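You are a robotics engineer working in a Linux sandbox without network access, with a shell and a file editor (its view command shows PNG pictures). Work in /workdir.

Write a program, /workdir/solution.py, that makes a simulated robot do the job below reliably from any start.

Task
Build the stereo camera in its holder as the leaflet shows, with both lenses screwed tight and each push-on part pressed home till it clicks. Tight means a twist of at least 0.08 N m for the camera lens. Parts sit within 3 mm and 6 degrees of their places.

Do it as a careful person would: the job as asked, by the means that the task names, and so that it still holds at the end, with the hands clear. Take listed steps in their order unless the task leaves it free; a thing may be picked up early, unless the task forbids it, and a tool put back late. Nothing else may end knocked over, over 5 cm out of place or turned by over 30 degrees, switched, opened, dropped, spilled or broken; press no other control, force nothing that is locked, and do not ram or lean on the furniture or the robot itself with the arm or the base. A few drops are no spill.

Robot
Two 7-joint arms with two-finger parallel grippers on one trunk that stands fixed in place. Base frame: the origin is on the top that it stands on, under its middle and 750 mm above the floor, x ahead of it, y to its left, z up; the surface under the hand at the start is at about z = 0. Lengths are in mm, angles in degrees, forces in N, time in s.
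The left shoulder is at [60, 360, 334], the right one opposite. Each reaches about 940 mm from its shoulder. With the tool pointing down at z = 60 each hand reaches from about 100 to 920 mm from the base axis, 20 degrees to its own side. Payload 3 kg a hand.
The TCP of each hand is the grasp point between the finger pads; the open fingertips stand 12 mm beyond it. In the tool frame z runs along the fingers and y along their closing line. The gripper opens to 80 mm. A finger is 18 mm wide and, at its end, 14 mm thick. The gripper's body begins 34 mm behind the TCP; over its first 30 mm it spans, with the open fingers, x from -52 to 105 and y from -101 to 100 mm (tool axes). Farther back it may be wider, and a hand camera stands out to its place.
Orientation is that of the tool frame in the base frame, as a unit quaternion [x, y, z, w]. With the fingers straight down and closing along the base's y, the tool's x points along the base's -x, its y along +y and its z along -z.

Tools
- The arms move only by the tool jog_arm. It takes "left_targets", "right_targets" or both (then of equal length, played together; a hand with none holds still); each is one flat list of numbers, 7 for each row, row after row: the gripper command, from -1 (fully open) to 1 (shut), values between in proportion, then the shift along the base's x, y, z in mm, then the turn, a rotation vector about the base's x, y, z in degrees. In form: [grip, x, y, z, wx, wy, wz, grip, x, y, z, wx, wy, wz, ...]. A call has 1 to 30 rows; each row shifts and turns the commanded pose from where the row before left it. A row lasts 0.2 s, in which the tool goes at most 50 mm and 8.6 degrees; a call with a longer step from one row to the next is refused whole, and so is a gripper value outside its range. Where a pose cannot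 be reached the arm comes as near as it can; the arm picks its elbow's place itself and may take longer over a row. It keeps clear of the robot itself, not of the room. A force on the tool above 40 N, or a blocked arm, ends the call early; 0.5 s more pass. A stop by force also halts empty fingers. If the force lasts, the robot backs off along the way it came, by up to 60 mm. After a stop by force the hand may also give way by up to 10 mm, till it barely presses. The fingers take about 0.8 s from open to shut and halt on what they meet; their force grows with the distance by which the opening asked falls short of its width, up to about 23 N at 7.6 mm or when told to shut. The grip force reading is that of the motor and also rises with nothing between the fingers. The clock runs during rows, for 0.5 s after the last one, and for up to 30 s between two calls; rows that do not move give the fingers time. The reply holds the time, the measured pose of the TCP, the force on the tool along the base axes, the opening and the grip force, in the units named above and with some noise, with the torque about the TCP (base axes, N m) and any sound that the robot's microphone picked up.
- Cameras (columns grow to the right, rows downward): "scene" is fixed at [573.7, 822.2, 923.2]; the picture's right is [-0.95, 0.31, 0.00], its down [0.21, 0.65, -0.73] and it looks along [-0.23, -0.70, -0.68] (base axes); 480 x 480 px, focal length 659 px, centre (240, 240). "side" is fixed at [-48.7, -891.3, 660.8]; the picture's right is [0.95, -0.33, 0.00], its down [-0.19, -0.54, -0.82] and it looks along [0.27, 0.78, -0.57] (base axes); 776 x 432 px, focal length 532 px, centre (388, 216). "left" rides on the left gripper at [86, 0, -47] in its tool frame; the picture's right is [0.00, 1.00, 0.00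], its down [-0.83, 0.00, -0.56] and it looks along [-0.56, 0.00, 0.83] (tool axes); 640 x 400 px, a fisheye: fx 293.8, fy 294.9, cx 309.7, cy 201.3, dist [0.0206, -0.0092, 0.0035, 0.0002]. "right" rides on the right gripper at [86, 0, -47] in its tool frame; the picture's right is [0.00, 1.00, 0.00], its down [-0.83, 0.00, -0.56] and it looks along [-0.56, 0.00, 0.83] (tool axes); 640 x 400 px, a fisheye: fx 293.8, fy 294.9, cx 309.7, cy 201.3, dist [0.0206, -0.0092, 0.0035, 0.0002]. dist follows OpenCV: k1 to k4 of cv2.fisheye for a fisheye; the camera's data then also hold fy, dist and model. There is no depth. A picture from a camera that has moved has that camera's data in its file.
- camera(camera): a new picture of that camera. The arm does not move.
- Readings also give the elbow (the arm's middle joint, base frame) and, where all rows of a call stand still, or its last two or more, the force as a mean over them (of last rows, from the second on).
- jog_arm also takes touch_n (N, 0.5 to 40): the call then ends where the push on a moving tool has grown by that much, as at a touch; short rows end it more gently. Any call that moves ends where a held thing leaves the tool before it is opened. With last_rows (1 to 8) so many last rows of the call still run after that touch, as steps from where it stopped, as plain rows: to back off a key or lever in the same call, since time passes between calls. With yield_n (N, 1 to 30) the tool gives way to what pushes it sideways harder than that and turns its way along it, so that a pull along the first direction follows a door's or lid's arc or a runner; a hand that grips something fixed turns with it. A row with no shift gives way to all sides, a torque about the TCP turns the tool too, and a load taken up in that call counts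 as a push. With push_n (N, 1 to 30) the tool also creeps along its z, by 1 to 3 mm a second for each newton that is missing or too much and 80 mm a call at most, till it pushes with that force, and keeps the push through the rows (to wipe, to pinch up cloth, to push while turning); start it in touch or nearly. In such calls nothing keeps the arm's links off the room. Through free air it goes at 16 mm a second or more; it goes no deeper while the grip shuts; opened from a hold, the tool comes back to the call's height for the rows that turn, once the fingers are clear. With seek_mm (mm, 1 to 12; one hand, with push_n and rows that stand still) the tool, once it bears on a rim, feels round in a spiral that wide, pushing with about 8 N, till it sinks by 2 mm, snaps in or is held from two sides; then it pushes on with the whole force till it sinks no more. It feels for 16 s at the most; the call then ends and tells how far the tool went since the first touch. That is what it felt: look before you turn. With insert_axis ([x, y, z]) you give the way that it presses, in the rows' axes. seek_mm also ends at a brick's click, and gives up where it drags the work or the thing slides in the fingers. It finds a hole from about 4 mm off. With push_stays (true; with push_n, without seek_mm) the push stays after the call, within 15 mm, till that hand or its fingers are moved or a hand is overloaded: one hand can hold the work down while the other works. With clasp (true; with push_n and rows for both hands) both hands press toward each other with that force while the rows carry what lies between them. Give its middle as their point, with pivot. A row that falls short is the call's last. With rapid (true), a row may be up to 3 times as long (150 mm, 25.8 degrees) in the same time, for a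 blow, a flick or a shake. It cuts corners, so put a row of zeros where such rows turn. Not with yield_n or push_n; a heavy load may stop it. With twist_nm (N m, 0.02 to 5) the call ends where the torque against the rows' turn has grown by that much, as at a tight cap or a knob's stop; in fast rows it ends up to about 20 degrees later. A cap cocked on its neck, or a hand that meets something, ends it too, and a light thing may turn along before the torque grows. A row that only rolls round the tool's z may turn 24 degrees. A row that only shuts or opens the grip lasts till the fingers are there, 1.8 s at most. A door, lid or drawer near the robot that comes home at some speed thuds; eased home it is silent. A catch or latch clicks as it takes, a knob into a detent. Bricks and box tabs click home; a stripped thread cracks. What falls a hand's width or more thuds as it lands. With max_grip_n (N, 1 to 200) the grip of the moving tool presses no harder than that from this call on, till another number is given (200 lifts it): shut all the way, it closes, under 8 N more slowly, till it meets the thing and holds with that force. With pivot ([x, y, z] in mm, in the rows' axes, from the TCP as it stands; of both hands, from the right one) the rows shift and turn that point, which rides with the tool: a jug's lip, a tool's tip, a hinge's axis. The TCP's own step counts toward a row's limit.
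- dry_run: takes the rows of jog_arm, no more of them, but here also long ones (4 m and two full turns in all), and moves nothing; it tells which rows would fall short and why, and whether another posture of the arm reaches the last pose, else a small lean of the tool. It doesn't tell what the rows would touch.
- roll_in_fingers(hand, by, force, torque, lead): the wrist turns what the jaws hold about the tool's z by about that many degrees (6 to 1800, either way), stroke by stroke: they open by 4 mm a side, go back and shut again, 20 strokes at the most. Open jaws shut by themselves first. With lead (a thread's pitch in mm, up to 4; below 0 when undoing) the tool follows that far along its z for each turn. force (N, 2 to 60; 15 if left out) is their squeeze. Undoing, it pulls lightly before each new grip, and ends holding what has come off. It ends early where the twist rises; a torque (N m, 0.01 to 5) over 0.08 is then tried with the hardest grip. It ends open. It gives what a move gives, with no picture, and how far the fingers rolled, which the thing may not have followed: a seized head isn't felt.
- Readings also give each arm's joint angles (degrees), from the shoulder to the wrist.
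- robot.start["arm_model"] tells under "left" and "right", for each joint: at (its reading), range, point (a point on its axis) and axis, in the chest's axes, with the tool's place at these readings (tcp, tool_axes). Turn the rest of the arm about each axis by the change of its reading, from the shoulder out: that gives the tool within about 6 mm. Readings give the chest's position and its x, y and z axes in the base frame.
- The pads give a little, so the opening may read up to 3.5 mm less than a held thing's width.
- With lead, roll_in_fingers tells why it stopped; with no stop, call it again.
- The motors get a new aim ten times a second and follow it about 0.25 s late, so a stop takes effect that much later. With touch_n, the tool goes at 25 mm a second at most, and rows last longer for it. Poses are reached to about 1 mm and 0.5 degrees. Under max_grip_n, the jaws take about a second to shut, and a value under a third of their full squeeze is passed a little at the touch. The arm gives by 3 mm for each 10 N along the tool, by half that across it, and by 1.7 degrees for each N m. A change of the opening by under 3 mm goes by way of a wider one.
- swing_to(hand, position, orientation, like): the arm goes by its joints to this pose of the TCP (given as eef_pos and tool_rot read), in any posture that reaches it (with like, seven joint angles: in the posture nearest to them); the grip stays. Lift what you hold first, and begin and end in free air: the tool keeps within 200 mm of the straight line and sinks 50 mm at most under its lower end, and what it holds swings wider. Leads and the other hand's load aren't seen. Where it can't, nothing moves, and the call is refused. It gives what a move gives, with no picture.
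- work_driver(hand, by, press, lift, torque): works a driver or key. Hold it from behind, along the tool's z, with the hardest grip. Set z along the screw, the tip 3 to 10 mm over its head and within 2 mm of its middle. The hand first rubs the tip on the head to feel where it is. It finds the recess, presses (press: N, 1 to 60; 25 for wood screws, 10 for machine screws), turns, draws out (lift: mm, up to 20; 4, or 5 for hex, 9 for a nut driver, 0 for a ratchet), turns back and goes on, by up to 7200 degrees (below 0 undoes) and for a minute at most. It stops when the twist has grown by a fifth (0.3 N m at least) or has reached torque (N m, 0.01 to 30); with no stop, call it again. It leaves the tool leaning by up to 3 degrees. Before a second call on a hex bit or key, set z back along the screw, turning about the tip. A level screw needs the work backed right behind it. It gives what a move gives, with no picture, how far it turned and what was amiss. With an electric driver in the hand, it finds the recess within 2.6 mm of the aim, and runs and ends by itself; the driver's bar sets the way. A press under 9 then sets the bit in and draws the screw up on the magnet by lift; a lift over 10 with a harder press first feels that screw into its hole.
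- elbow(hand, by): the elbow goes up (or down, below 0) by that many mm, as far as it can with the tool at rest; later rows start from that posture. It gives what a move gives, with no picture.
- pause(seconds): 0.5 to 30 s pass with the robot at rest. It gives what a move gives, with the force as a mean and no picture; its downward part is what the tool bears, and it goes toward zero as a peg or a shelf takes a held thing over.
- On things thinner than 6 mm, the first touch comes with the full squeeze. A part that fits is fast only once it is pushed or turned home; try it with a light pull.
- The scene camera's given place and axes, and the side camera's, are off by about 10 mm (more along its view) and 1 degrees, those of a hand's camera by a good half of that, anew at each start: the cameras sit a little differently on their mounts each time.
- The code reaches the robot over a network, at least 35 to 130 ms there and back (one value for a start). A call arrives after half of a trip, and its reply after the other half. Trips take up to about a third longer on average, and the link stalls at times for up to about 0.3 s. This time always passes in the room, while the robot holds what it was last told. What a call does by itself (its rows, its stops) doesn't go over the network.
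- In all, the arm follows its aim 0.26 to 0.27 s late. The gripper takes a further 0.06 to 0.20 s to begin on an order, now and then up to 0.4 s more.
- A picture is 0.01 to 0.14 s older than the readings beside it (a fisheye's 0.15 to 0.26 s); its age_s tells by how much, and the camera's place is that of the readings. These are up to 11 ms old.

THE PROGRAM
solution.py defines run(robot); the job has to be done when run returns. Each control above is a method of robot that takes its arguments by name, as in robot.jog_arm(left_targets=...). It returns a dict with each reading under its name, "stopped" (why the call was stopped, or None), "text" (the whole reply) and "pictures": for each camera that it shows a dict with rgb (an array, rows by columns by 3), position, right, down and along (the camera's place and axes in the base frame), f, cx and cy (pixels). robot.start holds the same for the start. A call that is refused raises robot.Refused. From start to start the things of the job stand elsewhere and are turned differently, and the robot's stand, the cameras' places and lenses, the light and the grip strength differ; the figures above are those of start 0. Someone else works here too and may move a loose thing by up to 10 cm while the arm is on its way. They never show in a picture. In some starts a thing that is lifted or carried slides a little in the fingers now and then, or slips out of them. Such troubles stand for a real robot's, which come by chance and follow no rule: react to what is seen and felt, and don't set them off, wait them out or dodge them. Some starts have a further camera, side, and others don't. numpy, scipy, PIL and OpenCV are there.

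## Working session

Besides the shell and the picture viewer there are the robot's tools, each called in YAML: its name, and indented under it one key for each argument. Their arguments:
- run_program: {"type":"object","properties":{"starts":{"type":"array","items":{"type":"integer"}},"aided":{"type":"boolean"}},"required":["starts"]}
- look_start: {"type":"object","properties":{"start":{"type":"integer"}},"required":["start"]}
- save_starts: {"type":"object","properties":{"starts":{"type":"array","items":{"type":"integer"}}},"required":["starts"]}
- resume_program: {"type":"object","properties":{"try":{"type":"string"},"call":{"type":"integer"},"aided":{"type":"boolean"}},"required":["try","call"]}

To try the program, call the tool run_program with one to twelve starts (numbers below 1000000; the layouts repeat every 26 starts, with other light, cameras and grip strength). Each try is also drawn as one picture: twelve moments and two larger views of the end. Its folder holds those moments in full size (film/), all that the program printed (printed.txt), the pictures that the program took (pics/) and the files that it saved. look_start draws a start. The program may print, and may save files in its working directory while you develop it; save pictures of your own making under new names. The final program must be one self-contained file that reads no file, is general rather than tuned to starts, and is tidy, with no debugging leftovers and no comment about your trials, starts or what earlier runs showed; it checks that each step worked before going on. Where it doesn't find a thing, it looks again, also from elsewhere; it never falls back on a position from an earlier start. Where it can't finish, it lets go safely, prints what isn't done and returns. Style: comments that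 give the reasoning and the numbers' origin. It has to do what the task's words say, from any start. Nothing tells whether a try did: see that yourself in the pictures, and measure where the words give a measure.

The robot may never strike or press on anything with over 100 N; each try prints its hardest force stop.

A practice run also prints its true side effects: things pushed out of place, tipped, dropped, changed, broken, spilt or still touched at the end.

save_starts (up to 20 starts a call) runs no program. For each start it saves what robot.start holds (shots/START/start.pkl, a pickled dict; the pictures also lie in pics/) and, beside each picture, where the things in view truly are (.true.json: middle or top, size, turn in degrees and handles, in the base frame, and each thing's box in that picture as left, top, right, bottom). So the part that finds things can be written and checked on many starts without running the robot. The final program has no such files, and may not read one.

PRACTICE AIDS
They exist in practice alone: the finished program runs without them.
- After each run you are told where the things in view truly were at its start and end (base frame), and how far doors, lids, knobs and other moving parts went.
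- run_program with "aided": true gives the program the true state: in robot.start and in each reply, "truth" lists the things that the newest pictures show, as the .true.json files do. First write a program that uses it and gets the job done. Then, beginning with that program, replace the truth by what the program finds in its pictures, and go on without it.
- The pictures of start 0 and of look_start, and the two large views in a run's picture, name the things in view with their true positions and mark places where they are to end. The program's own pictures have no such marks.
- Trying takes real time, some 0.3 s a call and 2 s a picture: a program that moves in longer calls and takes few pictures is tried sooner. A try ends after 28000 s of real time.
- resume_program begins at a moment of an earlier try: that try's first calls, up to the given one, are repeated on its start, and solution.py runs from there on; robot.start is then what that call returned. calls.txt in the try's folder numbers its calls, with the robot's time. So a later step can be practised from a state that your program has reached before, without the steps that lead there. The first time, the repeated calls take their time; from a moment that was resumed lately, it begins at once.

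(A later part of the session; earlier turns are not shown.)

```bash
cd /workdir; cat src/10_geometry.py src/20_shapes.py src/25_parts.py
```

```text
import copy
import functools
import itertools
import math
import re
from dataclasses import dataclass

import cv2
import numpy as np
from scipy.ndimage import grey_opening, minimum_filter1d
from scipy.spatial.transform import Rotation


# ---------------------------------------------------------------------------------------------
# Poses (4 x 4 matrices; mm and degrees throughout)
# ---------------------------------------------------------------------------------------------

def pose(x=0.0, y=0.0, z=0.0, rx=0.0, ry=0.0, rz=0.0):
    """A shift, and a turn given as a rotation vector."""
    m = np.eye(4)
    m[:3, :3] = cv2.Rodrigues(np.radians(np.array([rx, ry, rz], float)))[0]
    m[:3, 3] = x, y, z
    return m


def inverse(m):
    out = np.eye(4)
    out[:3, :3] = m[:3, :3].T
    out[:3, 3] = -m[:3, :3].T @ m[:3, 3]
    return out


def carry(m, points):
    return np.asarray(points, float) @ m[:3, :3].T + m[:3, 3]


def shifted(m, x=0.0, y=0.0, z=0.0):
    """The same pose, moved along the base axes."""
    out = m.copy()
    out[:3, 3] += x, y, z
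    return out


def turn_between(a, b):
    """The rotation vector, about the base axes, that takes pose a to pose b."""
    return Rotation.from_matrix(b[:3, :3] @ a[:3, :3].T).as_rotvec(degrees=True)


def yaw_of(m):
    """The heading of a pose, read from its y axis, which a tool pointing down shares with the base."""
    return math.degrees(math.atan2(-m[0, 1], m[1, 1]))


def tilt_of(m):
    """0 for a part that stands upright, 180 for one that is upside down."""
    return math.degrees(math.acos(np.clip(m[2, 2], -1, 1)))


def tip_of(tool):
    return math.degrees(math.atan2(tool[2, 0], -tool[2, 2]))


def wrap(angle, period=360.0):
    return (angle + period / 2) % period - period / 2


def apart(a, b):
    """The distance between two poses, seen from above."""
    return math.hypot(a[0, 3] - b[0, 3], a[1, 3] - b[1, 3])


def tool_down(x, y, z, yaw=0.0, tip=0.0):
    """Fingers down; at yaw 0 the camera trails toward the robot. A tip swings the fingers toward
    the camera's side, so that the hand leans the other way and the camera rises."""
    return pose(x, y, z, rz=yaw) @ pose(ry=180.0 + tip)


# ---------------------------------------------------------------------------------------------
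# Shapes: a few solids and the edges that a picture shows of them
# ---------------------------------------------------------------------------------------------

class Shape:
    """Built up by chained calls. The origin is the middle of the underside, z is up."""

    def __init__(self, spacing=2.0):
        self.spacing = spacing          # between two sample points on an edge
        self.boxes, self.drums, self.balls, self.outlined_drums = [], [], [], []
        self.points, self.tangents = np.zeros((0, 3)), np.zeros((0, 3))

    def _add(self, points, tangents):
        self.points = np.vstack([self.points, points])
        self.tangents = np.vstack([self.tangents, tangents])
        return self

    def line(self, a, b):
        a, b = np.array(a, float), np.array(b, float)
        length = np.linalg.norm(b - a)
        count = max(1, int(length / self.spacing - 0.37))
        along = (np.arange(count) + 1.0) / (count + 1.0)
        return self._add(a + along[:, None] * (b - a), np.tile((b - a) / length, (count, 1)))

    def frame(self, length, width, z, x=0.0, y=0.0):
        corners = [(x + i * length / 2, y + j * width / 2, z) for i, j in ((1, 1), (-1, 1), (-1, -1), (1, -1))]
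        for k in range(4):
            self.line(corners[k - 1], corners[k])
        return self

    def ring(self, diameter, z, x=0.0, y=0.0):
        count = max(8, 4 * int(diameter * math.pi / self.spacing / 4 + 0.5))
        angle = (np.arange(count) + 0.5) * 2 * math.pi / count
        c, s, zero = np.cos(angle), np.sin(angle), np.zeros(count)
        return self._add(np.c_[x + c * diameter / 2, y + s * diameter / 2, zero + z], np.c_[-s, c, zero])

    def box(self, length, width, low, high, x=0.0, y=0.0, edges="top sides foot"):
        self.boxes.append([(x - length / 2, y - width / 2, low), (x + length / 2, y + width / 2, high)])
        if "top" in edges:
            self.frame(length, width, high, x, y)
        if "foot" in edges:
            self.frame(length, width, low, x, y)
        if "sides" in edges:
            for cx in (x - length / 2, x + length / 2):
                for cy in (y - width / 2, y + width / 2):
                    self.line((cx, cy, low), (cx, cy, high))
        return self

    def drum(self, diameter, low, high, x=0.0, y=0.0, edges="top sides foot"):
        self.drums.append((x, y, diameter / 2, low, high))
        if "top" in edges:
            self.ring(diameter, high, x, y)
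        if "foot" in edges:
            self.ring(diameter, low, x, y)
        if "sides" in edges:
            self.outlined_drums.append(self.drums[-1])
        return self

    def ball(self, diameter, z):
        self.balls.append((z, diameter / 2))
        return self

    def crosswise(self):
        """The same solids, without the edges that run along x."""
        shape, across = copy.copy(self), abs(self.tangents[:, 0]) < 0.9
        shape.points, shape.tangents = self.points[across], self.tangents[across]
        return shape

    def hulls(self):
        """For each solid, points that span it."""
        angle = np.linspace(0, 2 * math.pi, 16, endpoint=False)
        for low, high in self.boxes:
            yield np.array(list(itertools.product(*zip(low, high))), float)
        for x, y, radius, low, high in self.drums + [(0, 0, r, z - r, z + r) for z, r in self.balls]:
            yield np.array([(x + radius * math.cos(a), y + radius * math.sin(a), z) for a in angle for z in (low, high)])

    def lowest(self, place):
        """The height of its lowest point at that pose."""
        corners = list(self.hulls())[:len(self.boxes) + len(self.drums)]
        return min([carry(place, c)[:, 2].min() for c in corners] + [carry(place, (0, 0, z))[2] - r for z, r in self.balls])

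    def edges(self, eye):
        """Sample points and their tangents, with the outlines that round solids have from the eye."""
        points, tangents = [self.points], [self.tangents]
        for x, y, radius, low, high in self.outlined_drums:
            distance = math.hypot(eye[0] - x, eye[1] - y)
            if distance > 1.5 * radius:
                count = max(1, int((high - low) / self.spacing - 0.37))
                z = low + (high - low) * (np.arange(count) + 1.0) / (count + 1.0)
                for side in (1, -1):
                    angle = math.atan2(eye[1] - y, eye[0] - x) + side * math.acos(radius / distance)
                    points.append(np.c_[0 * z + x + radius * math.cos(angle), 0 * z + y + radius * math.sin(angle), z])
                    tangents.append(np.tile([0.0, 0.0, 1.0], (count, 1)))
        for z, radius in self.balls:
            sight = eye - (0.0, 0.0, z)
            distance = np.linalg.norm(sight)
            u, v = np.linalg.svd(sight[None])[2][1:]
            angle = np.linspace(0, 2 * math.pi, 32, endpoint=False)[:, None]
            sine = radius / distance
            points.append((0.0, 0.0, z) + sight * sine ** 2
                          + radius * math.sqrt(1 - sine ** 2) * (u * np.cos(angle) + v * np.sin(angle)))
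            tangents.append(v * np.cos(angle) - u * np.sin(angle))
        return np.vstack(points), np.vstack(tangents)

    def hides(self, points, eye, grow=-0.25):
        """Which points have a solid between them and the eye. Solids are shrunk a little by default,
        so that none hides its own edges."""
        way = eye - points
        way[np.abs(way) < 1e-9] = 1e-9
        hidden = np.zeros(len(points), bool)
        for low, high in self.boxes:
            a, b = (np.subtract(low, grow) - points) / way, (np.add(high, grow) - points) / way
            hidden |= np.maximum(np.minimum(a, b).max(1), 0) < np.minimum(np.maximum(a, b).min(1), 1)
        flat = (way[:, :2] ** 2).sum(1)
        for x, y, radius, low, high in self.drums:
            a, b = (low - grow - points[:, 2]) / way[:, 2], (high + grow - points[:, 2]) / way[:, 2]
            first, last = np.maximum(np.minimum(a, b), 0), np.minimum(np.maximum(a, b), 1)
            off = points[:, :2] - (x, y)
            nearest = np.clip(-(off * way[:, :2]).sum(1) / flat, first, last)
            hidden |= (first < last) & (np.linalg.norm(off + nearest[:, None] * way[:, :2], axis=1) < radius + grow)
        for z, radius in self.balls:
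            off = points - (0.0, 0.0, z)
            nearest = np.clip(-(off * way).sum(1) / (way ** 2).sum(1), 0, 1)
            hidden |= np.linalg.norm(off + nearest[:, None] * way, axis=1) < radius + grow
        return hidden


# ---------------------------------------------------------------------------------------------
# The kit. Sizes were measured in close pictures; x runs along the camera's long side.
# ---------------------------------------------------------------------------------------------

def holder_shape():
    """The screwed-down board, its four fences and the camera's back; the origin is on the table."""
    shape = Shape(3.0).box(324, 92, 0, 12, edges="").box(270, 58, 12, 19.5, edges="top")
    shape.frame(258.4, 46.1, 26.8).frame(258.4, 46.1, 19.6)
    shape.box(34.4, 10.1, 20, 26.3, edges="top").frame(35.8, 11.7, 19.6)
    for i in (1, -1):
        shape.box(250.8, 11.7, 12, 16.6, y=35.5 * i, edges="top").box(11.6, 58.7, 12, 16.6, x=141.6 * i, edges="top")
        shape.box(264, 3, 20, 26.8, y=24.55 * i, edges="").box(3, 52, 20, 26.8, x=130.7 * i, edges="")
        for j in (1, -1):
            shape.drum(5, 20, 45, 75 * i, 14.5 * j, edges="sides").ring(7.2, 12.5, 157.3 * i, 29.5 * j)
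    return shape


def processor_shape():
    shape = Shape().box(53.7, 39.7, 0, 11.4).drum(7.9, 11.4, 18.5, edges="sides foot").ring(5, 19.5)
    for i in (1, -1):
        shape.frame(6.1, 8.1, 11.4, 21 * i, 12 * i).frame(6.1, 8.1, 11.4, 21 * i, -4 * i)
    return shape


def sensor_shape():
    shape = Shape().box(37.8, 39.9, 0, 10.7).frame(16.3, 16.3, 10.7).frame(11.6, 11.6, 10.7)
    for y, z in itertools.product((14.5, -14.5), (0, 10.7)):
        shape.ring(5.9, z, y=y)
    return shape


def mount_shape():
    shape = Shape().box(38, 40, 0, 11.4).drum(21.5, 11.4, 16.6, edges="top foot").ring(17.1, 16.6).ring(17.1, 0)
    for y, z in itertools.product((14.5, -14.5), (0, 11.4)):
        shape.ring(5.9, z, y=y)
    return shape


def lens_shape():
    return Shape(1.5).drum(16, 0, 8, edges="sides foot").drum(25.7, 8.3, 41.3).ring(25.7, 19.6).ring(25.7, 22)


def cover_shape():
    shape = Shape(3.0).box(270, 58, 0, 35.8).ring(20.4, 35.8)
    for i in (1, -1):
        shape.drum(34, 35.8, 39.6, 75 * i, edges="top foot").ring(29.1, 39.6, 75 * i)
        shape.drum(10, 35.8, 41.7, 32 * i, edges="sides foot").ring(6.5, 43.2, 32 * i)
        shape.ring(6.4, 35.8, 121 * i, 17).ring(6.4, 35.8, 121 * i, -17)
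    return shape


def marker_shape():
    return Shape(1.5).drum(5.6, 0, 10, edges="sides").drum(13.7, 10, 22, edges="sides foot").ball(15.8, 28.7)


# Colours as tints (see Shot) less the table's: that way the light and the camera's cast drop out.
WHITE, GREY, BLACK = (0.25, -0.11, 0.22), (-0.72, -0.12, 0.29), (-1.2, -0.12, 0.22)
GREEN, BLUE, RED = (-0.66, -0.69, -0.1), (-0.25, -0.45, 0.65), (-0.6, 0.48, 0.0)
ORANGE, YELLOW, HOLLOW = (-0.3, 0.29, -0.23), (-0.2, 0.04, -0.33), (-1.1, 0.0, 0.0)


@dataclass(frozen=True, eq=False)
class Kind:
    name: str
    shape: Shape
    size: tuple                 # length, width, height
    face: float                 # the height at which `patches` lie
    patches: tuple              # (colour, outer, inner): a number is a circle's diameter, a pair a rectangle
    grip: float = 0.0           # the TCP's usual height over the underside while it is held
    shallow: float = 0.0        # the fingertips reach down at least to this height
    stands_at: float = 0.0      # the underside's height as supplied: lenses and markers stand in a rack

    @property
    def round(self):
        return self.size[0] == self.size[1]

    @property
    def colour(self):
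        """What most of its surface shows."""
        return YELLOW if self is LAMP else self.patches[0][0]

    @property
    def middle(self):
        """The middle of what has that colour."""
        return pose(z=self.shape.balls[0][0] if self.shape.balls else self.size[2] / 2)


HOLDER = Kind("holder", holder_shape(), (324, 92, 46), 20, ((GREY, (266, 54), 0),))
PROCESSOR = Kind("processor module", processor_shape(), (54, 40, 20), 11, ((GREEN, (52, 38), 10),), 14.5, 6.5)
PROJECTOR = Kind("pattern projector", Shape(1.5).drum(17.6, 0, 32.8).ring(11.6, 34.1).ring(8.6, 0), (18, 18, 34), 30,
                 ((RED, 18, 10),), 24, 20)
SINK = Kind("heat sink", Shape().drum(31.9, 0, 13.8).ring(19, 13.8).ring(19, 0), (32, 32, 14), 14,
            ((ORANGE, 31, 20), (HOLLOW, 14, 0)), 14.5, 8)
SENSOR = Kind("image sensor", sensor_shape(), (38, 40, 11), 11, ((BLUE, (36, 38), (18, 18)),), 14.5, 5.5)
MOUNT = Kind("lens mount", mount_shape(), (38, 40, 17), 12, ((WHITE, (36, 38), 22), (HOLLOW, 13, 0)), 14.5, 6.5)
LENS = Kind("camera lens", lens_shape(), (26, 26, 42), 36, ((BLACK, 26, 14),), 32, 28, 8)
COVER = Kind("camera cover", cover_shape(), (270, 58, 43), 36, ((WHITE, (266, 54), 24), (HOLLOW, 14, 0)), 36, 29)
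LAMP = Kind("work lamp", Shape(1.5).drum(21.8, 0, 17.1, edges="sides foot").ring(16, 18.1).ring(10.6, 0), (22, 22, 18), 18,
            ((WHITE, 13, 0), (YELLOW, 24, 18)), 14.5, 9.5)
HOOD = Kind("lens hood", Shape().drum(41.7, 0, 29.8).ring(35.4, 29.8).ring(35.4, 0), (42, 42, 30), 30, ((ORANGE, 42, 35),), 22, 19)
MARKER = Kind("tracking marker", marker_shape(), (16, 16, 37), 30, ((WHITE, 14, 0),), 29, 21, 6)


@dataclass(frozen=True)
class Step:
    """One step of the leaflet. Heights are those of the part's underside, over the table."""
    kind: Kind
    seats: tuple                # x and y in the holder's frame
    z: float                    # once it is home
    entry: float                # how far above that it first meets its pins, peg or hole
    clicks: bool = False


MIDDLE, EYES = ((0, 0),), ((75, 0), (-75, 0))
STEPS = (Step(PROCESSOR, MIDDLE, 20, 7, True), Step(PROJECTOR, MIDDLE, 31.5, 9, True), Step(SINK, MIDDLE, 31.7, 34),
         Step(SENSOR, EYES, 20, 27), Step(MOUNT, EYES, 31, 16), Step(LENS, EYES, 43, 5), Step(COVER, MIDDLE, 20, 62, True),
         Step(LAMP, ((32, 0), (-32, 0)), 56, 7, True), Step(HOOD, EYES, 56, 26, True),
         Step(MARKER, ((121, 17), (121, -17), (-121, 17), (-121, -17)), 46, 10))
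STEP_OF = {step.kind: step for step in STEPS}
```

```bash
cd /workdir; cat src/30_vision.py src/35_finding.py src/37_fallen.py
```

```text
# ---------------------------------------------------------------------------------------------
# Pictures, and fitting shapes to them
# ---------------------------------------------------------------------------------------------

# The hand camera in the tool frame, as the robot's description gives it (34.25 degrees of slant).
CAMERA_IN_TOOL = pose(86.0, 0.0, -47.0, ry=-34.25) @ pose(rz=90.0)
FISHEYE_FIELD = 60.0        # degrees off the axis; the picture's corners are black from about 62 on
WIDE_FIT = (8.0, 6.0, 4.0, 3.0, 2.0, 1.5)       # how far edges are sought in each round of a fit, in pixels
EDGE_CONTRAST = 2.5         # grey levels per pixel that count as an edge, above the grain


def finger_shape(opening):
    """What the fingers hide, in the tool frame: the pads and the links that slant away above them."""
    shape = Shape()
    for side in (1, -1):
        shape.box(18, 15, -13, 12, y=side * (opening / 2 + 7.5), edges="")
        shape.box(22, 40, -45, -7, y=side * (opening / 2 + 23), edges="")
    return shape


class Shot:
    """One picture of a hand camera, with the tool's pose and the camera's seat on the tool."""

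    def __init__(self, picture, tool, mount, opening):
        self.tool, self.mount, self.fingers = tool, mount, finger_shape(opening)
        self.focal = np.float32([picture["f"], picture["fy"]])
        self.centre = np.float32([picture["cx"], picture["cy"]])
        self.dist = np.float32(picture["dist"])
        smooth = cv2.GaussianBlur(picture["rgb"].astype(np.float32), (0, 0), 0.7)
        # Tones serve for edges: brightness and two colour differences, scaled to a common exposure.
        gain = np.float32(170.0 / max(60.0, np.percentile(smooth[::4, ::4].mean(2), 80)))
        self.tones = gain * smooth @ np.float32([[0.33, 0.7, -0.4], [0.34, -0.7, -0.4], [0.33, 0.0, 0.8]])
        # Tints serve for colours: the logarithms of brightness, red over green and blue over green.
        self.tints = np.log(smooth + 6) @ np.float32([[1 / 3, 1, 0], [1 / 3, -1, -1], [1 / 3, 0, 1]])
        rows, columns = smooth.shape[:2]
        coarse = np.dstack(np.meshgrid(np.arange(2.0, columns, 4), np.arange(2.0, rows, 4)))
        far = carry(inverse(tool), self.camera[:3, 3] + 500 * self.rays(coarse)).reshape(-1, 3)
        free = self.shows(coarse) & ~self.fingers.hides(far, mount[:3, 3], 5).reshape(coarse.shape[:2])
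        self.free = cv2.resize(free.astype(np.float32), (columns, rows))
        self.table = None           # the table's tint; the hand that took the picture fills it in

    @property
    def camera(self):
        return self.tool @ self.mount

    def blurred(self, pixels):
        return cv2.GaussianBlur(self.tones, (0, 0), pixels)

    def _spread(self, angle):
        k, square = self.dist, angle * angle
        return 1 + square * (k[0] + square * (k[1] + square * (k[2] + square * k[3])))

    def pixels(self, points):
        """Where points, given in the camera's frame, fall in the picture."""
        radius = np.hypot(points[..., 0], points[..., 1]) + 1e-9
        angle = np.arctan2(radius, points[..., 2])
        return points[..., :2] * (angle * self._spread(angle) / radius)[..., None] * self.focal + self.centre

    def project(self, points):
        return self.pixels(carry(inverse(self.camera), points))

    def rays(self, pixels):
        """The directions, in the base frame, that pixels look along."""
        flat = (np.asarray(pixels, float) - self.centre) / self.focal
        reach = np.linalg.norm(flat, axis=-1) + 1e-9
        angle = reach
        for _ in range(4):
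            angle = reach / self._spread(angle)
        rays = np.concatenate([flat * (np.sin(angle) / reach)[..., None], np.cos(angle)[..., None]], -1)
        return rays @ self.camera[:3, :3].T

    def tints_at(self, points):
        """The tints at an array of points (two leading axes), and a weight that is 0 where the picture
        doesn't show them and falls to a half at 20 degrees off the vertical."""
        sight = (points - self.camera[:3, 3]).astype(np.float32)
        pixels = self.pixels(sight @ self.camera[:3, :3].astype(np.float32))
        steep = (sight[..., 2] ** 2 / np.einsum("ijk,ijk->ij", sight, sight)) ** 6
        return sample(self.tints, pixels), steep * (sample(self.free, pixels) > 0.9)

    def shows(self, pixels, margin=4):
        rows, columns = self.tones.shape[:2]
        x, y = pixels[..., 0], pixels[..., 1]
        round_part = np.linalg.norm((pixels - self.centre) / self.focal, axis=-1) < math.radians(FISHEYE_FIELD)
        return round_part & (x > margin) & (x < columns - 1 - margin) & (y > margin) & (y < rows - 1 - margin)


def sample(image, pixels):
    """The image at an array of pixel places (two leading axes), interpolated."""
    return cv2.remap(image, np.ascontiguousarray(pixels, np.float32), None, cv2.INTER_LINEAR,
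                     borderMode=cv2.BORDER_REPLICATE)


class Sighting:
    """A shape as one picture should show it. Screens are (shape, pose) pairs that may stand before it."""

    def __init__(self, shot, shape, screens=()):
        self.shot, self.shape, self.screens = shot, shape, screens

    def unhidden(self, points, seen):
        """Which of the shape's points the camera sees, with the shape at pose `seen` in its frame."""
        shot = self.shot
        in_camera = carry(seen, points)
        free = shot.shows(shot.pixels(in_camera)) & ~self.shape.hides(points, inverse(seen)[:3, 3])
        free &= ~shot.fingers.hides(carry(shot.mount, in_camera), shot.mount[:3, 3], 0.5)
        for shape, place in self.screens:
            to_screen = inverse(place) @ shot.camera
            free &= ~shape.hides(carry(to_screen, in_camera), to_screen[:3, 3], 0.3)
        return free

    def outline(self, seen):
        """The visible edge points, their pixels and their normals in the picture."""
        points, tangents = self.shape.edges(inverse(seen)[:3, 3])
        free = self.unhidden(points, seen)
        points, tangents = points[free], tangents[free]
        pixels = self.shot.pixels(carry(seen, points))
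        along = self.shot.pixels(carry(seen, points + 0.1 * tangents)) - pixels
        along /= np.linalg.norm(along, axis=1, keepdims=True) + 1e-9
        return points, pixels, np.c_[-along[:, 1], along[:, 0]]

    def match(self, seen, reach):
        """For each edge point, the picture's edge within `reach` pixels across it, and a weight."""
        points, pixels, normals = self.outline(seen)
        if not len(points):
            return points, pixels, normals, np.zeros(0)
        steps = np.arange(-reach - 1.0, reach + 1.01, 0.5)
        across = pixels[:, None] + steps[None, :, None] * normals[:, None]
        along = np.c_[normals[:, 1], -normals[:, 0]][:, None]
        profile = sum(sample(self.shot.tones, across + k * along) for k in (-1.0, 0.0, 1.0)) / 3
        slope = np.linalg.norm(profile[:, 2:] - profile[:, :-2], axis=2)
        before, here, after, steps = slope[:, :-2], slope[:, 1:-1], slope[:, 2:], steps[2:-2]
        peak = (here >= before) & (here > after) & (here > EDGE_CONTRAST)
        # Near edges are preferred to strong ones, or a bold neighbour would draw the fit away.
        best = np.argmax(peak * np.sqrt(here) * np.exp(-(steps / reach) ** 2), axis=1)
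        pick = np.arange(len(points)), best
        bend = np.minimum(before[pick] - 2 * here[pick] + after[pick], -1e-6)
        offset = steps[best] + 0.25 * np.clip((before[pick] - after[pick]) / bend, -1, 1)
        return points, pixels + offset[:, None] * normals, normals, peak[pick] * np.minimum(here[pick] / 10.0, 1.0)

    def search(self, seen, trials, apart_by):
        """How well the outline lies on the picture's edges after each trial move (in the shape's frame).
        The picture is blurred to suit trials that are that many mm apart."""
        blur = max(1.0, round(1.2 * apart_by * self.shot.focal[0] / np.linalg.norm(seen[:3, 3])) / 2)
        points, pixels, normals = self.outline(seen)
        if len(points) < 8:
            return np.zeros(len(trials))
        stride = 1 + len(points) // 160
        points, normals = points[::stride], normals[::stride].astype(np.float32)
        moves = seen @ trials
        pixels = self.shot.pixels(points @ moves[:, :3, :3].transpose(0, 2, 1) + moves[:, None, :3, 3])
        tones = self.shot.blurred(blur)
        step = np.linalg.norm(sample(tones, pixels + blur * normals) - sample(tones, pixels - blur * normals), axis=2)
        return (step / (step + 20.0) * self.shot.shows(pixels)).mean(1)


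def fit(sightings, seen_at, spread, reaches=(4.0, 3.0, 2.0, 1.5)):
    """Finds the unknowns that lay all outlines on the pictures' edges.

    seen_at(unknowns) gives each sighting's pose in its camera's frame. The unknowns start at 0 and are
    expected within `spread`. Returns them, the share of the visible edge points that found an edge,
    and their standard errors.
    """
    unknowns, prior = np.zeros(len(spread)), np.diag(1.0 / np.square(spread))
    for reach in reaches:
        matches = [s.match(seen, reach) for s, seen in zip(sightings, seen_at(unknowns))]
        strength = np.concatenate([m[3] for m in matches])
        if len(strength) < 8:
            return unknowns, 0.0, np.array(spread, float)

        def misses(values):
            return np.concatenate([((s.shot.pixels(carry(seen, points)) - found) * normals).sum(1) for
                                   s, seen, (points, found, normals, _) in zip(sightings, seen_at(values), matches)])

        miss = misses(unknowns)
        slopes = np.array([(misses(unknowns + step) - miss) / 0.01 for step in 0.01 * np.eye(len(spread))]).T
        change = np.zeros(len(spread))
        for _ in range(6):
            weight = strength / (1 + ((miss + slopes @ change) / (0.3 * reach)) ** 2)
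            normal = slopes.T @ (slopes * weight[:, None]) + prior
            change = -np.linalg.solve(normal, slopes.T @ (weight * miss) + prior @ unknowns)
        unknowns = unknowns + change
    share = np.mean((strength > 0) & (np.abs(miss + slopes @ change) < 1.0))
    return unknowns, float(share), np.sqrt(np.diag(np.linalg.inv(normal)))


# ---------------------------------------------------------------------------------------------
# Finding things: by colour in a plan of the table, then exactly by their edges
# ---------------------------------------------------------------------------------------------

CELL = 2.0                  # mm; plans cover what the arms can reach on this side of the leaflets
PLAN_X, PLAN_Y = np.meshgrid(np.arange(-60, 700, CELL, np.float32), np.arange(-760, 760, CELL, np.float32), indexing="ij")


def cells(points):
    """The plan's row and column under each point."""
    return tuple(((points[..., k] - plan[0, 0]) / CELL + 0.5).astype(int).clip(0, plan.shape[k] - 1)
                 for k, plan in enumerate((PLAN_X, PLAN_Y)))


def around(place, radius):
    return np.hypot(PLAN_X - place[0, 3], PLAN_Y - place[1, 3]) < radius


def table_tint(shot, hue=None):
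    """The table's tint in a picture. From high up it is what most of the bench shows; in a close
    picture it is told from the parts by its hue, which the same camera has seen from high up."""
    if hue is None:
        bench = np.mgrid[120:400:6, -450:450:6, 0:1].reshape(3, -1).T
        tints, weight = shot.tints_at(bench[None])
        return np.median(tints[weight > 0], axis=0)
    tints = shot.tints[::4, ::4].reshape(-1, 3)
    off = np.linalg.norm(tints[:, 1:] - hue, axis=1)
    return np.median(tints[off <= max(0.08, np.percentile(off, 5))], axis=0)


def plan_view(shots, z, window=np.s_[:, :]):
    """The tints, less the table's, as they lie in the plane at that height; steep views count most."""
    points = np.dstack([PLAN_X[window], PLAN_Y[window], 0 * PLAN_X[window] + z])
    total, weights = np.float32(0), np.float32(1e-9)
    for shot in shots:
        tints, weight = shot.tints_at(points)
        total, weights = total + weight[..., None] * (tints - shot.table), weights + weight[..., None]
    return total / weights


def likeness(tints, colour):
    """From 0 for the table to 1 for that colour. Shade changes brightness most, so it counts least."""
    scale = np.float32([0.3, 1.0, 1.0])
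    tints, colour = tints * scale, np.float32(colour) * scale
    along = tints @ colour / (colour @ colour)
    aside = np.linalg.norm(tints - np.clip(along, 0, 1.5)[..., None] * colour, axis=-1)
    return np.clip(along, 0, 1) * np.exp(-(aside / (0.1 + 0.25 * np.linalg.norm(colour))) ** 2)


def mean_between(image, outer, inner, yaw):
    """At each cell, the image's mean between two circles (diameters) or rectangles (pairs) about it."""
    reach = math.ceil(np.linalg.norm(outer) / 2 / CELL)
    grid = np.mgrid[-reach:reach + 1, -reach:reach + 1].transpose(1, 2, 0) * CELL @ pose(rz=yaw)[:2, :2]

    def within(size):
        inside = size / 2 - np.linalg.norm(grid, axis=2) if np.isscalar(size) else (np.divide(size, 2) - abs(grid)).min(2)
        return np.clip(inside / CELL + 0.5, 0, 1) * np.any(size)

    area = within(outer) - within(inner)
    return cv2.filter2D(image, -1, (area / area.sum()).astype(np.float32), borderType=cv2.BORDER_CONSTANT)


def colour_spots(shots, kind, z, allowed, most, yaws=None):
    """The places, best first, where the kind's patches show and their main colour ends around them."""
    left, top, width, height = cv2.boundingRect(allowed.astype(np.uint8))
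    pad = int(kind.size[0] / 2 / CELL) + 8
    window = np.s_[max(0, top - pad):top + height + pad, max(0, left - pad):left + width + pad]
    tints, x, y = plan_view(shots, z + kind.face, window), PLAN_X[window], PLAN_Y[window]
    maps = [likeness(tints, colour) for colour, _, _ in kind.patches]
    edge = kind.patches[0][1]
    best, heading = np.zeros(x.shape), np.zeros(x.shape)
    for yaw in yaws or ([0] if kind.round else range(-180, 0, 5 if kind.size[0] > 100 else 15)):
        means = [mean_between(m, outer, inner, yaw) for m, (_, outer, inner) in zip(maps, kind.patches)]
        means[0] -= mean_between(maps[0], np.add(edge, 18), np.add(edge, 8), yaw)
        score = np.prod(np.clip(means, 0, 1), axis=0) ** (1 / len(means)) * allowed[window]
        heading[score > best] = yaw
        best = np.maximum(best, score)
    spots = []
    while len(spots) < most and best.max() > 0.2:
        at = np.unravel_index(best.argmax(), best.shape)
        spots.append((best[at], pose(x[at], y[at], z, rz=heading[at])))
        best[np.hypot(x - x[at], y - y[at]) < 0.6 * kind.size[0] + 6] = 0
    return spots


def settle(shots, kind, guess, reach, screens=()):
    """Slides a thing that rests at about `guess`, by up to `reach` mm, till its edges fit.
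    Returns its pose and the share of its edges that were found."""
    sightings = [Sighting(shot, kind.shape, screens) for shot in shots]

    def moved(start, x, y, yaw):
        return shifted(start, x, y) @ pose(0, 0, 0, *(yaw * start[2, :3]))

    turn = 0 if kind.round else 1.5 if kind.size[0] > 100 else 6
    shifts = np.linspace(-reach, reach, 13)
    trials = np.array([shifted(turned, x, y) for turned in (moved(guess, 0, 0, yaw) for yaw in {-turn, 0, turn})
                       for x in shifts for y in shifts])
    start = trials[sum(s.search(inverse(s.shot.camera) @ guess, inverse(guess) @ trials, reach / 6) for s in sightings).argmax()]
    found, share, _ = fit(sightings, lambda u: [inverse(shot.camera) @ moved(start, *u) for shot in shots], [3, 3, 3])
    return moved(start, *found), share


def slide_lengthwise(shots, kind, place, reach):
    """The long edges of a long thing fit anywhere along it, so those across it have to tell where it is.
    Returns the best place within `reach`, and how well these edges fit there."""
    sightings = [Sighting(shot, kind.shape.crosswise()) for shot in shots]

    def agreement(x):
        strength = np.concatenate([s.match(inverse(s.shot.camera) @ place @ pose(x), 1.5)[3] for s in sightings])
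        return strength.sum() / (len(strength) + 20)

    best = max(np.arange(-reach, reach + 1.0), key=agreement)
    return place @ pose(best), agreement(best)


def finds(shots, kind, allowed, most, views=3, coloured=None, raised=0.0):
    """What looks like this kind, standing as supplied: (quality, pose), best first.
    Colours are taken from the shots in `coloured`, if it is given."""
    found = []
    for colour, guess in colour_spots(coloured or shots, kind, kind.stands_at + raised, allowed, most):
        best = sorted(shots, key=lambda s: -s.tints_at(carry(guess, kind.shape.points)[None])[1].mean())[:views]
        # A nearly square part may show its colours a quarter turn off; its holes decide.
        turns = (0, 90) if 0 < abs(kind.size[0] - kind.size[1]) < 5 else (0,)
        place, share = max((settle(best, kind, guess @ pose(rz=turn), 8) for turn in turns), key=lambda f: f[1])
        if kind.size[0] > 100:
            place, share = settle(best, kind, slide_lengthwise(best, kind, place, 90)[0], 3)
        found.append((math.sqrt(colour) * share, place))
    return sorted(found, key=lambda f: -f[0])


def calibrate_on_holder(shots, holder):
    """Corrects, in place, the seat of the camera that took these shots: with the right one, the holder
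    stands on the table and at one place in all of them. Returns that place, or None if there is none."""
    mount, sightings = shots[0].mount, []
    mount[:] = CAMERA_IN_TOOL
    # Unknown are the holder's place and the camera's shift. To begin with, z is 0 and the shift some 10 mm.
    equations, sides = [np.diag([0, 0, 2.0, 0.1, 0.1, 0.1])], [np.zeros(6)]
    shift = np.zeros(3)
    for shot in shots:
        sighting, to_camera, eye = Sighting(shot, HOLDER.shape), inverse(shot.camera), shot.camera[:3, 3]
        for _, spot in colour_spots([shot], HOLDER, 0.0, around(holder, 45), 1, [yaw_of(holder)]):
            sight = (spot[:3, 3] - eye) / (spot[2, 3] - eye[2])
            guess, _ = max((settle([shot], HOLDER, pose(*(spot[:3, 3] + z * sight), rz=yaw_of(holder)), 8)
                            for z in range(-21, 22, 7)), key=lambda found: found[1])
            for reach in (60, 8):
                found, share, _ = fit([sighting], lambda u: [to_camera @ guess @ pose(*u)], [5, 5, 8, 1, 1, 2], WIDE_FIT)
                guess, agreement = slide_lengthwise([shot], HOLDER, guess @ pose(*found), reach)
            if share > 0.6 and agreement > 0.4:
                sightings.append(sighting)
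                equations.append(np.c_[np.eye(3), -shot.camera[:3, :3]])
                sides.append(guess[:3, 3] - shot.camera[:3, :3] @ shift)
                place = np.linalg.lstsq(np.vstack(equations), np.concatenate(sides), rcond=None)[0]
                holder, shift = pose(*place[:3], rz=yaw_of(guess)), place[3:]
                mount[:] = CAMERA_IN_TOOL @ pose(*shift)
    if len(sightings) < 4:
        return None
    # That is good to a millimetre or two. Now all edges of all shots together, with the camera's turn as well.
    found, share, _ = fit(sightings, lambda u: [inverse(s.shot.tool @ mount @ pose(*u[:6])) @ holder @ pose(*u[6:9], rz=u[9])
                                                for s in sightings], [3, 3, 3, 1, 1, 1, 3, 3, 3, 1], WIDE_FIT)
    if share < 0.6 or abs(holder[2, 3] + found[8]) > 2.5:
        return None
    mount[:] = mount @ pose(*found[:6])
    return holder @ pose(*found[6:9], rz=found[9])
# ---------------------------------------------------------------------------------------------
# Finding a part that has fallen, and may lie any way up
# ---------------------------------------------------------------------------------------------

def blob_scores(shots, kind, points, things, walls):
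    """How much each point (an array with two leading axes) looks like the middle of a patch of the kind's
    colour and size. What the leaflets and the known things show of that colour doesn't count."""
    total, count = np.zeros(points.shape[:2]), np.zeros(points.shape[:2])
    for shot in shots:
        eye = shot.camera[:3, 3]
        colour = likeness(shot.tints[1::2, 1::2] - shot.table, kind.colour) * (shot.free[1::2, 1::2] > 0.9)
        rows, columns = np.nonzero(colour > 0.05)
        rays = shot.rays(2 * np.c_[columns, rows] + 1)
        on_table = eye + rays * eye[2] / np.maximum(-rays[:, 2:], 0.05)
        known = walls[cells(on_table)] > 0
        for thing in things:
            if thing.kind.colour == kind.colour or kind.colour in (WHITE, BLACK):      # most things have some of these
                known |= thing.kind.shape.hides(carry(inverse(thing.place), on_table), carry(inverse(thing.place), eye), 2.5)
        colour[rows[known], columns[known]] = 0
        pixels = shot.project(points)
        shown = sample(shot.free, pixels) * shot.shows(pixels) > 0.9
        if shown.any():
            radius = math.sqrt(kind.size[1] * kind.size[2]) / 4 * shot.focal[0] / np.percentile(np.linalg.norm(points[shown] - eye, axis=1), 20)
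            blob = cv2.GaussianBlur(colour, (0, 0), 0.7 * radius) - cv2.GaussianBlur(colour, (0, 0), 2.5 * radius)
            total, count = total + shown * np.sqrt(np.maximum(sample(blob, (pixels - 1) / 2), 0)), count + shown
    return total / (count + 0.5)


def attitudes(kind):
    """Turns that cover all ways in which a part can lie, those flat on the table more densely.
    Every part looks the same after a half turn about its own axis."""
    for tilt in (0, 22, 45, 68, 90, 112, 135, 158, 180):
        step = 15 if tilt % 90 == 0 else 30
        count = max(1, round(360 / step * math.sin(math.radians(tilt))))
        spins = [0] if kind.round else [0, 90] if tilt == 90 else range(0, 180, step)
        for heading, spin in itertools.product(np.arange(count) * 360 / count, spins):
            yield pose(rz=heading) @ pose(ry=tilt) @ pose(rz=spin)


def fit_freely(shots, kind, guesses, screens):
    """The best of the fits, in all six freedoms, that start near these poses of the part's middle.
    Returns the pose, the share of the visible edge points that fit, and how many more fit than don't."""
    sightings, to_foot = [Sighting(shot, kind.shape, screens) for shot in shots], inverse(kind.middle)
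    shifts, starts, fits = np.array([pose(*shift) for shift in itertools.product((-7, -3.5, 0, 3.5, 7), repeat=3)]), [], []
    for guess in guesses:
        trials = shifts @ guess @ to_foot
        scores = sum(s.search(inverse(s.shot.camera) @ guess @ to_foot, inverse(guess @ to_foot) @ trials, 3.5) for s in sightings)
        starts.append((scores.max(), shifts[scores.argmax()] @ guess))

    def refine(start, reaches):
        found, share, _ = fit(sightings, lambda u: [inverse(shot.camera) @ start @ pose(*u) @ to_foot for shot in shots],
                              [3, 3, 3, 10, 10, 10], reaches)
        middle = start @ pose(*found)
        return middle, share, (2 * share - 1) * sum(len(s.outline(inverse(s.shot.camera) @ middle @ to_foot)[0]) for s in sightings)

    fits = [refine(start, WIDE_FIT) for _, start in sorted(starts, key=lambda start: -start[0])[:16]]
    # The outline alone hardly tells the top from the underside, or the long side from the short one.
    best = max(fits, key=lambda found: found[2])[0]
    for flip, turn, shift in itertools.product((0, 180), (0,) if kind.round else (0, 90), (0, -4, 4)):
        fits.append(refine(best @ pose(z=shift, rx=flip) @ pose(rz=turn), WIDE_FIT[1:]))
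    middle, share, lead = max(fits, key=lambda found: found[2])
    return middle @ to_foot, share, lead
```

```bash
cd /workdir; cat src/40_hand.py src/50_bench.py src/60_routes.py
```

```text
# ---------------------------------------------------------------------------------------------
# One arm
# ---------------------------------------------------------------------------------------------

class Trouble(Exception):
    """A step didn't work; the text says what was seen or felt."""


def rows_through(start, poses, command, step):
    """Rows that lead from start through the poses, none longer than `step` mm or the turn that goes with it."""
    rows = []
    for goal in poses:
        move = np.r_[goal[:3, 3] - start[:3, 3], turn_between(start, goal)]
        count = max(1, math.ceil(max(np.linalg.norm(move[:3]), 5.5 * np.linalg.norm(move[3:])) / step))
        rows += [[command, *(move / count)]] * count
        start = goal
    return rows


class Hand:
    def __init__(self, robot, name):
        self.robot, self.name, self.reply = robot, name, robot.start
        self.side = 1 if name == "left" else -1
        self.shoulder = np.array([60.0, 360.0 * self.side, 334.0])
        self.rest_bearing = 17.0                # degrees outward from straight ahead
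        self.mount = CAMERA_IN_TOOL.copy()      # shared with its shots, so calibration corrects them too
        self.command = max(-1.0, 1 - self.opening / 40)
        self.hue = None                         # the table's, to this camera
        self.mishaps = []                       # tool poses at which something went wrong
        self.latched = False                    # whether the part in hand has snapped home, and not popped out since
        self.sprung = False                     # whether another part's catch was heard to let go

    @property
    def tool(self):
        m = np.eye(4)
        m[:3, :3] = Rotation.from_quat(self.reply[self.name + "_tool_rot"]).as_matrix()
        m[:3, 3] = self.reply[self.name + "_eef_pos"]
        return m

    @property
    def opening(self):
        return self.reply[self.name + "_grip_width"]

    @property
    def force(self):
        return np.array(self.reply[self.name + "_contact_force"])

    @property
    def rest(self):
        """High over the leaflets and clear of the other arm."""
        return self.from_polar(320, self.side * self.rest_bearing, 600, 0, 0)

    def polar(self, tool):
        """A tool pose as distance and bearing from the shoulder, height, yaw from that bearing, and tip.
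        The yaw is given within the last joint's range, whose middle is 45 degrees off."""
        x, y = tool[0, 3] - self.shoulder[0], tool[1, 3] - self.shoulder[1]
        bearing = math.degrees(math.atan2(y, x))
        yaw = wrap(yaw_of(tool) - bearing + 45 * self.side) - 45 * self.side
        return np.array([math.hypot(x, y), bearing, tool[2, 3], yaw, tip_of(tool)])

    def from_polar(self, distance, bearing, z, yaw, tip):
        x, y = self.shoulder[:2] + distance * np.array([math.cos(math.radians(bearing)), math.sin(math.radians(bearing))])
        return tool_down(x, y, z, bearing + yaw, tip)

    def note(self, reply):
        self.reply = reply
        for sound in re.findall(r"snap|click|pop", " ".join(re.findall(r"heard:.*", reply["text"]))):
            self.sprung |= sound == "pop" and not self.latched
            self.latched = sound != "pop"
        if "left the tool" in (reply["stopped"] or ""):
            raise Trouble(f"the part slipped out of the {self.name} hand")
        if "out of reach" in reply["text"] and not reply["stopped"]:
            raise Trouble(f"the {self.name} arm doesn't reach where it has to go")
        return reply["stopped"]

    def jog(self, rows, **options):
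        """Plays the rows; returns why they were stopped, if they were."""
        for first in range(0, len(rows), 30):
            flat = [float(value) for row in rows[first:first + 30] for value in row]
            if self.note(self.robot.jog_arm(**{self.name + "_targets": flat}, **options)):
                break
        return self.reply["stopped"]

    def swing(self, goal, posture):
        """Goes by its joints to a pose, unless it has that posture already; tells whether the robot found a way."""
        if abs(np.subtract(self.reply[self.name + "_joint angles"], posture)).max() > 20:
            try:
                self.note(self.robot.swing_to(hand=self.name, position=goal[:3, 3].tolist(), like=posture,
                                              orientation=Rotation.from_matrix(goal[:3, :3]).as_quat().tolist()))
            except self.robot.Refused:
                return False
        return True

    def still(self, count):
        return [[self.command, 0, 0, 0, 0, 0, 0]] * count

    def follow(self, poses, step=45.0):
        """Goes through free air, and ends at rest: a picture is up to 0.26 s older than its call."""
        if self.jog(rows_through(self.tool, poses, self.command, step) + self.still(1)):
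            raise Trouble(f"the {self.name} hand was stopped on its way: {self.reply['stopped']}")

    def feel_toward(self, goal, force, step=4.0):
        """Goes slowly to a pose near by, unless the push grows by `force` first; tells whether it did."""
        return bool(self.jog(rows_through(self.tool, [goal], self.command, step), touch_n=force))

    def home_in(self, goal, within, degrees=0.7):
        """Friction in the joints leaves a move 1 to 2 mm out; a few corrections take that away."""
        for _ in range(6):
            shift, turn = goal[:3, 3] - self.tool[:3, 3], turn_between(self.tool, goal)
            if math.hypot(*shift[:2]) < within and abs(shift[2]) < 1.0 and np.linalg.norm(turn) < degrees:
                return
            part_way = shifted(self.tool, *(0.8 * shift))
            part_way[:3, :3] = pose(0, 0, 0, *(0.8 * turn))[:3, :3] @ part_way[:3, :3]
            if self.jog(rows_through(self.tool, [part_way], self.command, 10.0)):
                raise Trouble(f"the {self.name} hand met something: {self.reply['stopped']}")
        if apart(goal, self.tool) > 2.5:
            raise Trouble(f"the {self.name} hand doesn't get to its place")

    def seek(self, reach):
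        """Presses down lightly and feels round in a spiral for the hole or peg."""
        self.jog(self.still(10), push_n=8, seek_mm=reach, insert_axis=[0, 0, -1])

    def aim_opening(self, opening):
        """The fingers go to this opening with the next move."""
        self.command = float(np.clip(1 - opening / 40, -1, 1))

    def set_opening(self, opening):
        self.aim_opening(opening)
        self.jog(self.still(1))

    def could_follow(self, way, then=()):
        """Asks the robot, which knows its joints and its own outline, whether every pose is in reach."""
        stride = 1 + len(way) // (31 - len(then))       # a dry run has 30 rows at most
        rows = rows_through(self.tool, [*way[::-stride][::-1], *then], self.command, 4000.0)
        try:
            reply = self.robot.dry_run(**{self.name + "_targets": [float(value) for row in rows for value in row]})
        except self.robot.Refused:
            return False
        return "every row is in reach" in reply["text"]

    def look(self):
        picture = self.robot.camera(camera=self.name)["pictures"][self.name]
        # The camera's stated axes tell the tool's turn with less noise than the readings do.
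        u, _, vt = np.linalg.svd(np.array([picture["right"], picture["down"], picture["along"]]).T)
        tool = self.tool
        tool[:3, :3] = u @ vt @ CAMERA_IN_TOOL[:3, :3].T
        shot = Shot(picture, tool, self.mount, self.opening)
        shot.table = table_tint(shot, self.hue)
        if self.hue is None:
            self.hue = shot.table[1:]
        return shot
# ---------------------------------------------------------------------------------------------
# What stands where, and where a hand has room
# ---------------------------------------------------------------------------------------------

MARGINS = (1.5, 3.0, 5.0, 8.0, 15.0)        # sideways gaps that the relief is tested for
# The robot keeps its hands this far from the axes of its two columns (found with dry runs).
COLUMN_RADIUS = 103.0
COLUMNS = np.array([(60.0, 360.0), (60.0, -360.0)])
POLE = Shape().box(160, 100, 0, 400, x=-25, edges="")       # the camera pole and its clamp, between the arms


def skin(low, high, spacing):
    """Points on the faces of a box."""
    axes = [np.linspace(a, b, 2 + int((b - a) / spacing)) for a, b in zip(low, high)]
    points = np.stack(np.meshgrid(*axes), -1).reshape(-1, 3)
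    return points[((points == low) | (points == high)).any(1)]


# In the tool frame, as measured in side pictures: housing, camera, the block opposite it, and the wrist.
HAND_SKIN = np.vstack([skin((-22, -102, -105), (22, 102, -33.5), 8), skin((70, -16, -90), (96, 16, -50), 8),
                       skin((90, -16, -90), (110, 16, -66), 8), skin((-54, -16, -82), (-22, 16, -45), 8),
                       skin((-42, -42, -290), (42, 42, -105), 14)])
# One finger, from its pad outward: 14 mm thick at the end, slanting away to 30 mm at the housing.
FINGER_SKIN = np.vstack([skin((-9, 0, -7), (9, 14, 12), 4), skin((-10, 8, -16), (10, 21, -9), 4),
                         skin((-10, 14, -31), (10, 30, -18), 5)])


@functools.cache
def hand_points(opening):
    finger = FINGER_SKIN + (0, opening / 2, 0)
    return np.vstack([finger, finger * (1, -1, 1), HAND_SKIN])


@dataclass(eq=False)
class Thing:
    kind: Kind
    place: np.ndarray           # where it is, or was last before it was lifted
    seated: bool = False
    astray: bool = False        # it has fallen, and may lie any way up
    turned: float = 0.0         # how far a lens has been screwed in
    fast: bool = False          # it has clicked home or been screwed tight
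    held: np.ndarray = None     # its pose in the tool frame, while it is in a hand
    looked: np.ndarray = None   # that pose as the hand's camera makes it out, which is 1 to 2 mm off along its sight
    width: float = 0.0          # the fingers' opening round it

    @property
    def as_supplied(self):
        return not self.seated and not self.astray and abs(self.place[2, 3] - self.kind.stands_at) < 2


class Relief:
    """The height of everything on the table. Hands come from above, so that is all they need to miss."""

    def __init__(self, walls, solids):
        heights = walls.copy()
        for shape, place in solids:
            for corners in shape.hulls():
                corners = carry(place, corners)
                patch = np.zeros_like(heights)
                outline = np.rint(16 * (corners[:, 1::-1] - (PLAN_Y[0, 0], PLAN_X[0, 0])) / CELL).astype(np.int32)
                cv2.fillConvexPoly(patch, cv2.convexHull(outline), corners[:, 2].max(), shift=4)
                heights = np.maximum(heights, patch)
        self.grown = []
        for margin in MARGINS:
            steps = np.arange(-8, 9) * CELL
            self.grown.append(cv2.dilate(heights, (np.hypot(*np.meshgrid(steps, steps)) <= margin).astype(np.uint8)))

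    def room(self, points):
        """The widest margin by which the points miss everything; 0 if they don't."""
        (rows, columns), z = cells(points), points[:, 2] - 1.5
        for margin, heights in zip(MARGINS[::-1], self.grown[::-1]):
            low = z < heights[rows, columns]
            if not low.any():
                return margin
            rows, columns, z = rows[low], columns[low], z[low]
        return 0.0

    def rise(self, points, margin):
        """How far the points must be raised to pass everything by that margin, or by the widest."""
        return (self.grown[np.searchsorted(MARGINS, margin, "right") - 1][cells(points)] - points[:, 2]).max()


def leaflet_walls(shots, cover):
    """Heights for the two leaflet stands behind the parts, which show as broad pale areas. Either is
    270 high and leans away at 26 degrees near the table. At the top one of them is only 60 mm behind its
    front edge; 45 leaves something to spare."""
    off = abs(carry(inverse(cover), np.dstack([PLAN_X, PLAN_Y, 0 * PLAN_X])))
    pale = (plan_view(shots, 0.0)[..., 2] > 0.11) & (PLAN_X > 370) & ((off[..., 0] > 150) | (off[..., 1] > 42))
    pale = cv2.morphologyEx(pale.astype(np.uint8), cv2.MORPH_CLOSE, np.ones((3, 3)))
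    # Only what is broader than any part stays, with the corners that this sieve would round off.
    pale &= cv2.dilate(cv2.morphologyEx(pale, cv2.MORPH_OPEN, np.ones((23, 31))), np.ones((19, 19)))
    # Dark print leaves gaps in the front edge; those under 120 mm are bridged.
    front = minimum_filter1d(grey_opening(np.where(pale, PLAN_X, 620.0).min(0), 60), 7)
    return np.where(PLAN_X > front + 45, 270, np.clip((PLAN_X - front + 1) / 0.49, 0, None)).astype(np.float32)


def rack_under(things):
    """The rack (280 x 40 x 16), placed by the lenses and markers that stand in it."""
    spots = np.array([t.place[:2, 3] for t in things if t.kind.stands_at])
    along = np.linalg.svd(spots - spots.mean(0))[2][0]
    spread = (spots - spots.mean(0)) @ along
    x, y = spots.mean(0) + along * (spread.max() + spread.min()) / 2
    return Shape().box(290, 42, 0, 16, edges=""), pose(x, y, rz=math.degrees(math.atan2(along[1], along[0])))
# ---------------------------------------------------------------------------------------------
# Where an arm can put its hand, and how it gets there
# ---------------------------------------------------------------------------------------------

HEADROOM = 22.0             # over everything; a part can slide that far down in the fingers and still be held

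# Shapes for a way's inner corners: their distance from the shoulder, their swing to the front, their most tip.
BENDS = list(itertools.product(((300, 900), (250, 900), (210, 900), (250, 330)), (0, 12, 25, 45), (90, 25)))


def strain(hand, tool):
    """How awkward a pose is for the arm: 0 if easy, infinite if out of reach.

    From the arm's model: the wrist lies 207 mm behind the TCP and 88 mm off the tool's axis. Upper arm
    and forearm are 327 and 393 mm long, and the elbow's range lets them span 212 to 719 mm. The last
    joint turns from -209 to 119 degrees.
    """
    wrist = tool[:3, 3] - 207 * tool[:3, 2]
    sight = hand.shoulder - wrist
    axial = sight @ tool[:3, 2]
    radial = math.sqrt(max(0.0, sight @ sight - axial ** 2)) - 88
    span, twist = math.hypot(radial, axial), hand.side * hand.polar(tool)[3]
    if not (205 < span < 710 and -200 < twist < 112):
        return math.inf
    cost = max(0, 245 - span) / 10 + max(0, span - 660) / 15 + max(0, twist - 75, -165 - twist) / 15 + abs(twist) / 150
    # A wrist bent backward rolls over, and the forearm's fork then stands out toward the leaflets.
    bend = math.degrees(math.atan2(radial, -axial) - math.acos((393 ** 2 + span ** 2 - 327 ** 2) / (2 * 393 * span))) - 12
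    cost += max(0, -5 - bend) / 5
    if wrist[1] * hand.side < 0:        # across the middle the arm has to pass in front of the camera pole
        cost += max(0, 170 - hand.shoulder[0] + sight[0] * hand.shoulder[1] / sight[1]) / 8
    for mishap in hand.mishaps:
        cost += 4 * math.exp(-(apart(tool, mishap) / 30) ** 2 - (np.linalg.norm(turn_between(tool, mishap)) / 40) ** 2)
    return cost


def crowding(points):
    """The like for a hand, given by the points of its skin, that comes near a column."""
    x, y = points[:, 0] - COLUMNS[0, 0], abs(points[:, 1]) - COLUMNS[0, 1]
    gap = math.sqrt((x * x + y * y).min()) - COLUMN_RADIUS
    return math.inf if gap < -6 else max(0, 15 - gap) / 5 + max(0, -gap)


def route(hand, start, goal, relief, points, bends=BENDS[:1] * 2):
    """Poses from start to goal, round the arm's own column and over everything.
    `points` is the skin of the hand and of its load, in the tool frame."""
    corners = [hand.polar(start), hand.polar(goal)]
    # Near its column an arm can take few poses, so it turns and tips the hand farther out.
    if abs(corners[1] - corners[0])[[1, 3, 4]].max() > 12 or abs(corners[1][2] - corners[0][2]) > 100:
        corners[1:1] = [np.array([np.clip(distance, *ring), bearing - np.clip(bearing / 2, -forward, forward), z, yaw,
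                                  np.clip(tip, -most_tip, most_tip)])
                        for (distance, bearing, z, yaw, tip), (ring, forward, most_tip) in zip(corners, bends)]
    stations, lengths = [corners[0]], [0.0]
    for first, last in zip(corners, corners[1:]):
        length = (abs(last - first) * (1, max(first[0], last[0]) / 57.3, 1, 4, 4)).max()
        count = max(math.ceil(length / 50), len(corners) == 2)
        stations += list(np.linspace(first, last, 1 + count)[1:])
        lengths += list(np.linspace(lengths[-1], lengths[-1] + length, 1 + count)[1:])
    stations, needed = np.array(stations), np.zeros(len(stations))
    for k, share in itertools.product(range(len(stations) - 1), (0.0, 0.25, 0.5, 0.75)):
        tool = hand.from_polar(*stations[k] + share * (stations[k + 1] - stations[k]))
        # A stance may be close beside something tall, so the margin to the sides narrows toward both ends.
        gone = lengths[k] + share * (lengths[k + 1] - lengths[k])
        rise = relief.rise(carry(tool, points), MARGINS[0] + min(gone, lengths[-1] - gone) / 8)
        needed[k:k + 2] = np.maximum(needed[k:k + 2], tool[2, 3] + rise + HEADROOM)
    # One rise and one descent, with no dips between them.
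    z = np.maximum(stations[:, 2], needed)
    stations[:, 2] = np.minimum(np.maximum.accumulate(z), np.maximum.accumulate(z[::-1])[::-1])
    return [hand.from_polar(*s) for s in stations] + [goal]


def low_routes(hand, start, goal, relief, points):
    """Ways for a load, the plainest last. It is better carried round the camera pole and the leaflets than over them."""
    @functools.cache
    def priced(*bends):
        way = route(hand, start, goal, relief, points, bends)
        heights = [tool[2, 3] for tool in way]
        awkward = max(strain(hand, tool) + crowding(carry(tool, points)) for tool in way[1:-1])
        return max(heights) + np.mean(heights) + 4 * min(awkward, 100) + sum(map(BENDS.index, bends)) / 2, way

    plain_cost, plain = priced(BENDS[0], BENDS[0])
    if max(tool[2, 3] for tool in plain) < max(start[2, 3], goal[2, 3]) + 50:
        return [plain]
    # Like bends at both ends first; then each end by itself.
    first = min(BENDS, key=lambda bend: priced(bend, bend)[0])
    last = min(BENDS, key=lambda bend: priced(first, bend)[0])
    found = sorted((priced(bend, last) for bend in BENDS), key=lambda option: option[0])
    return [way for cost, way in found[:3] if cost < plain_cost] + [plain]
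```

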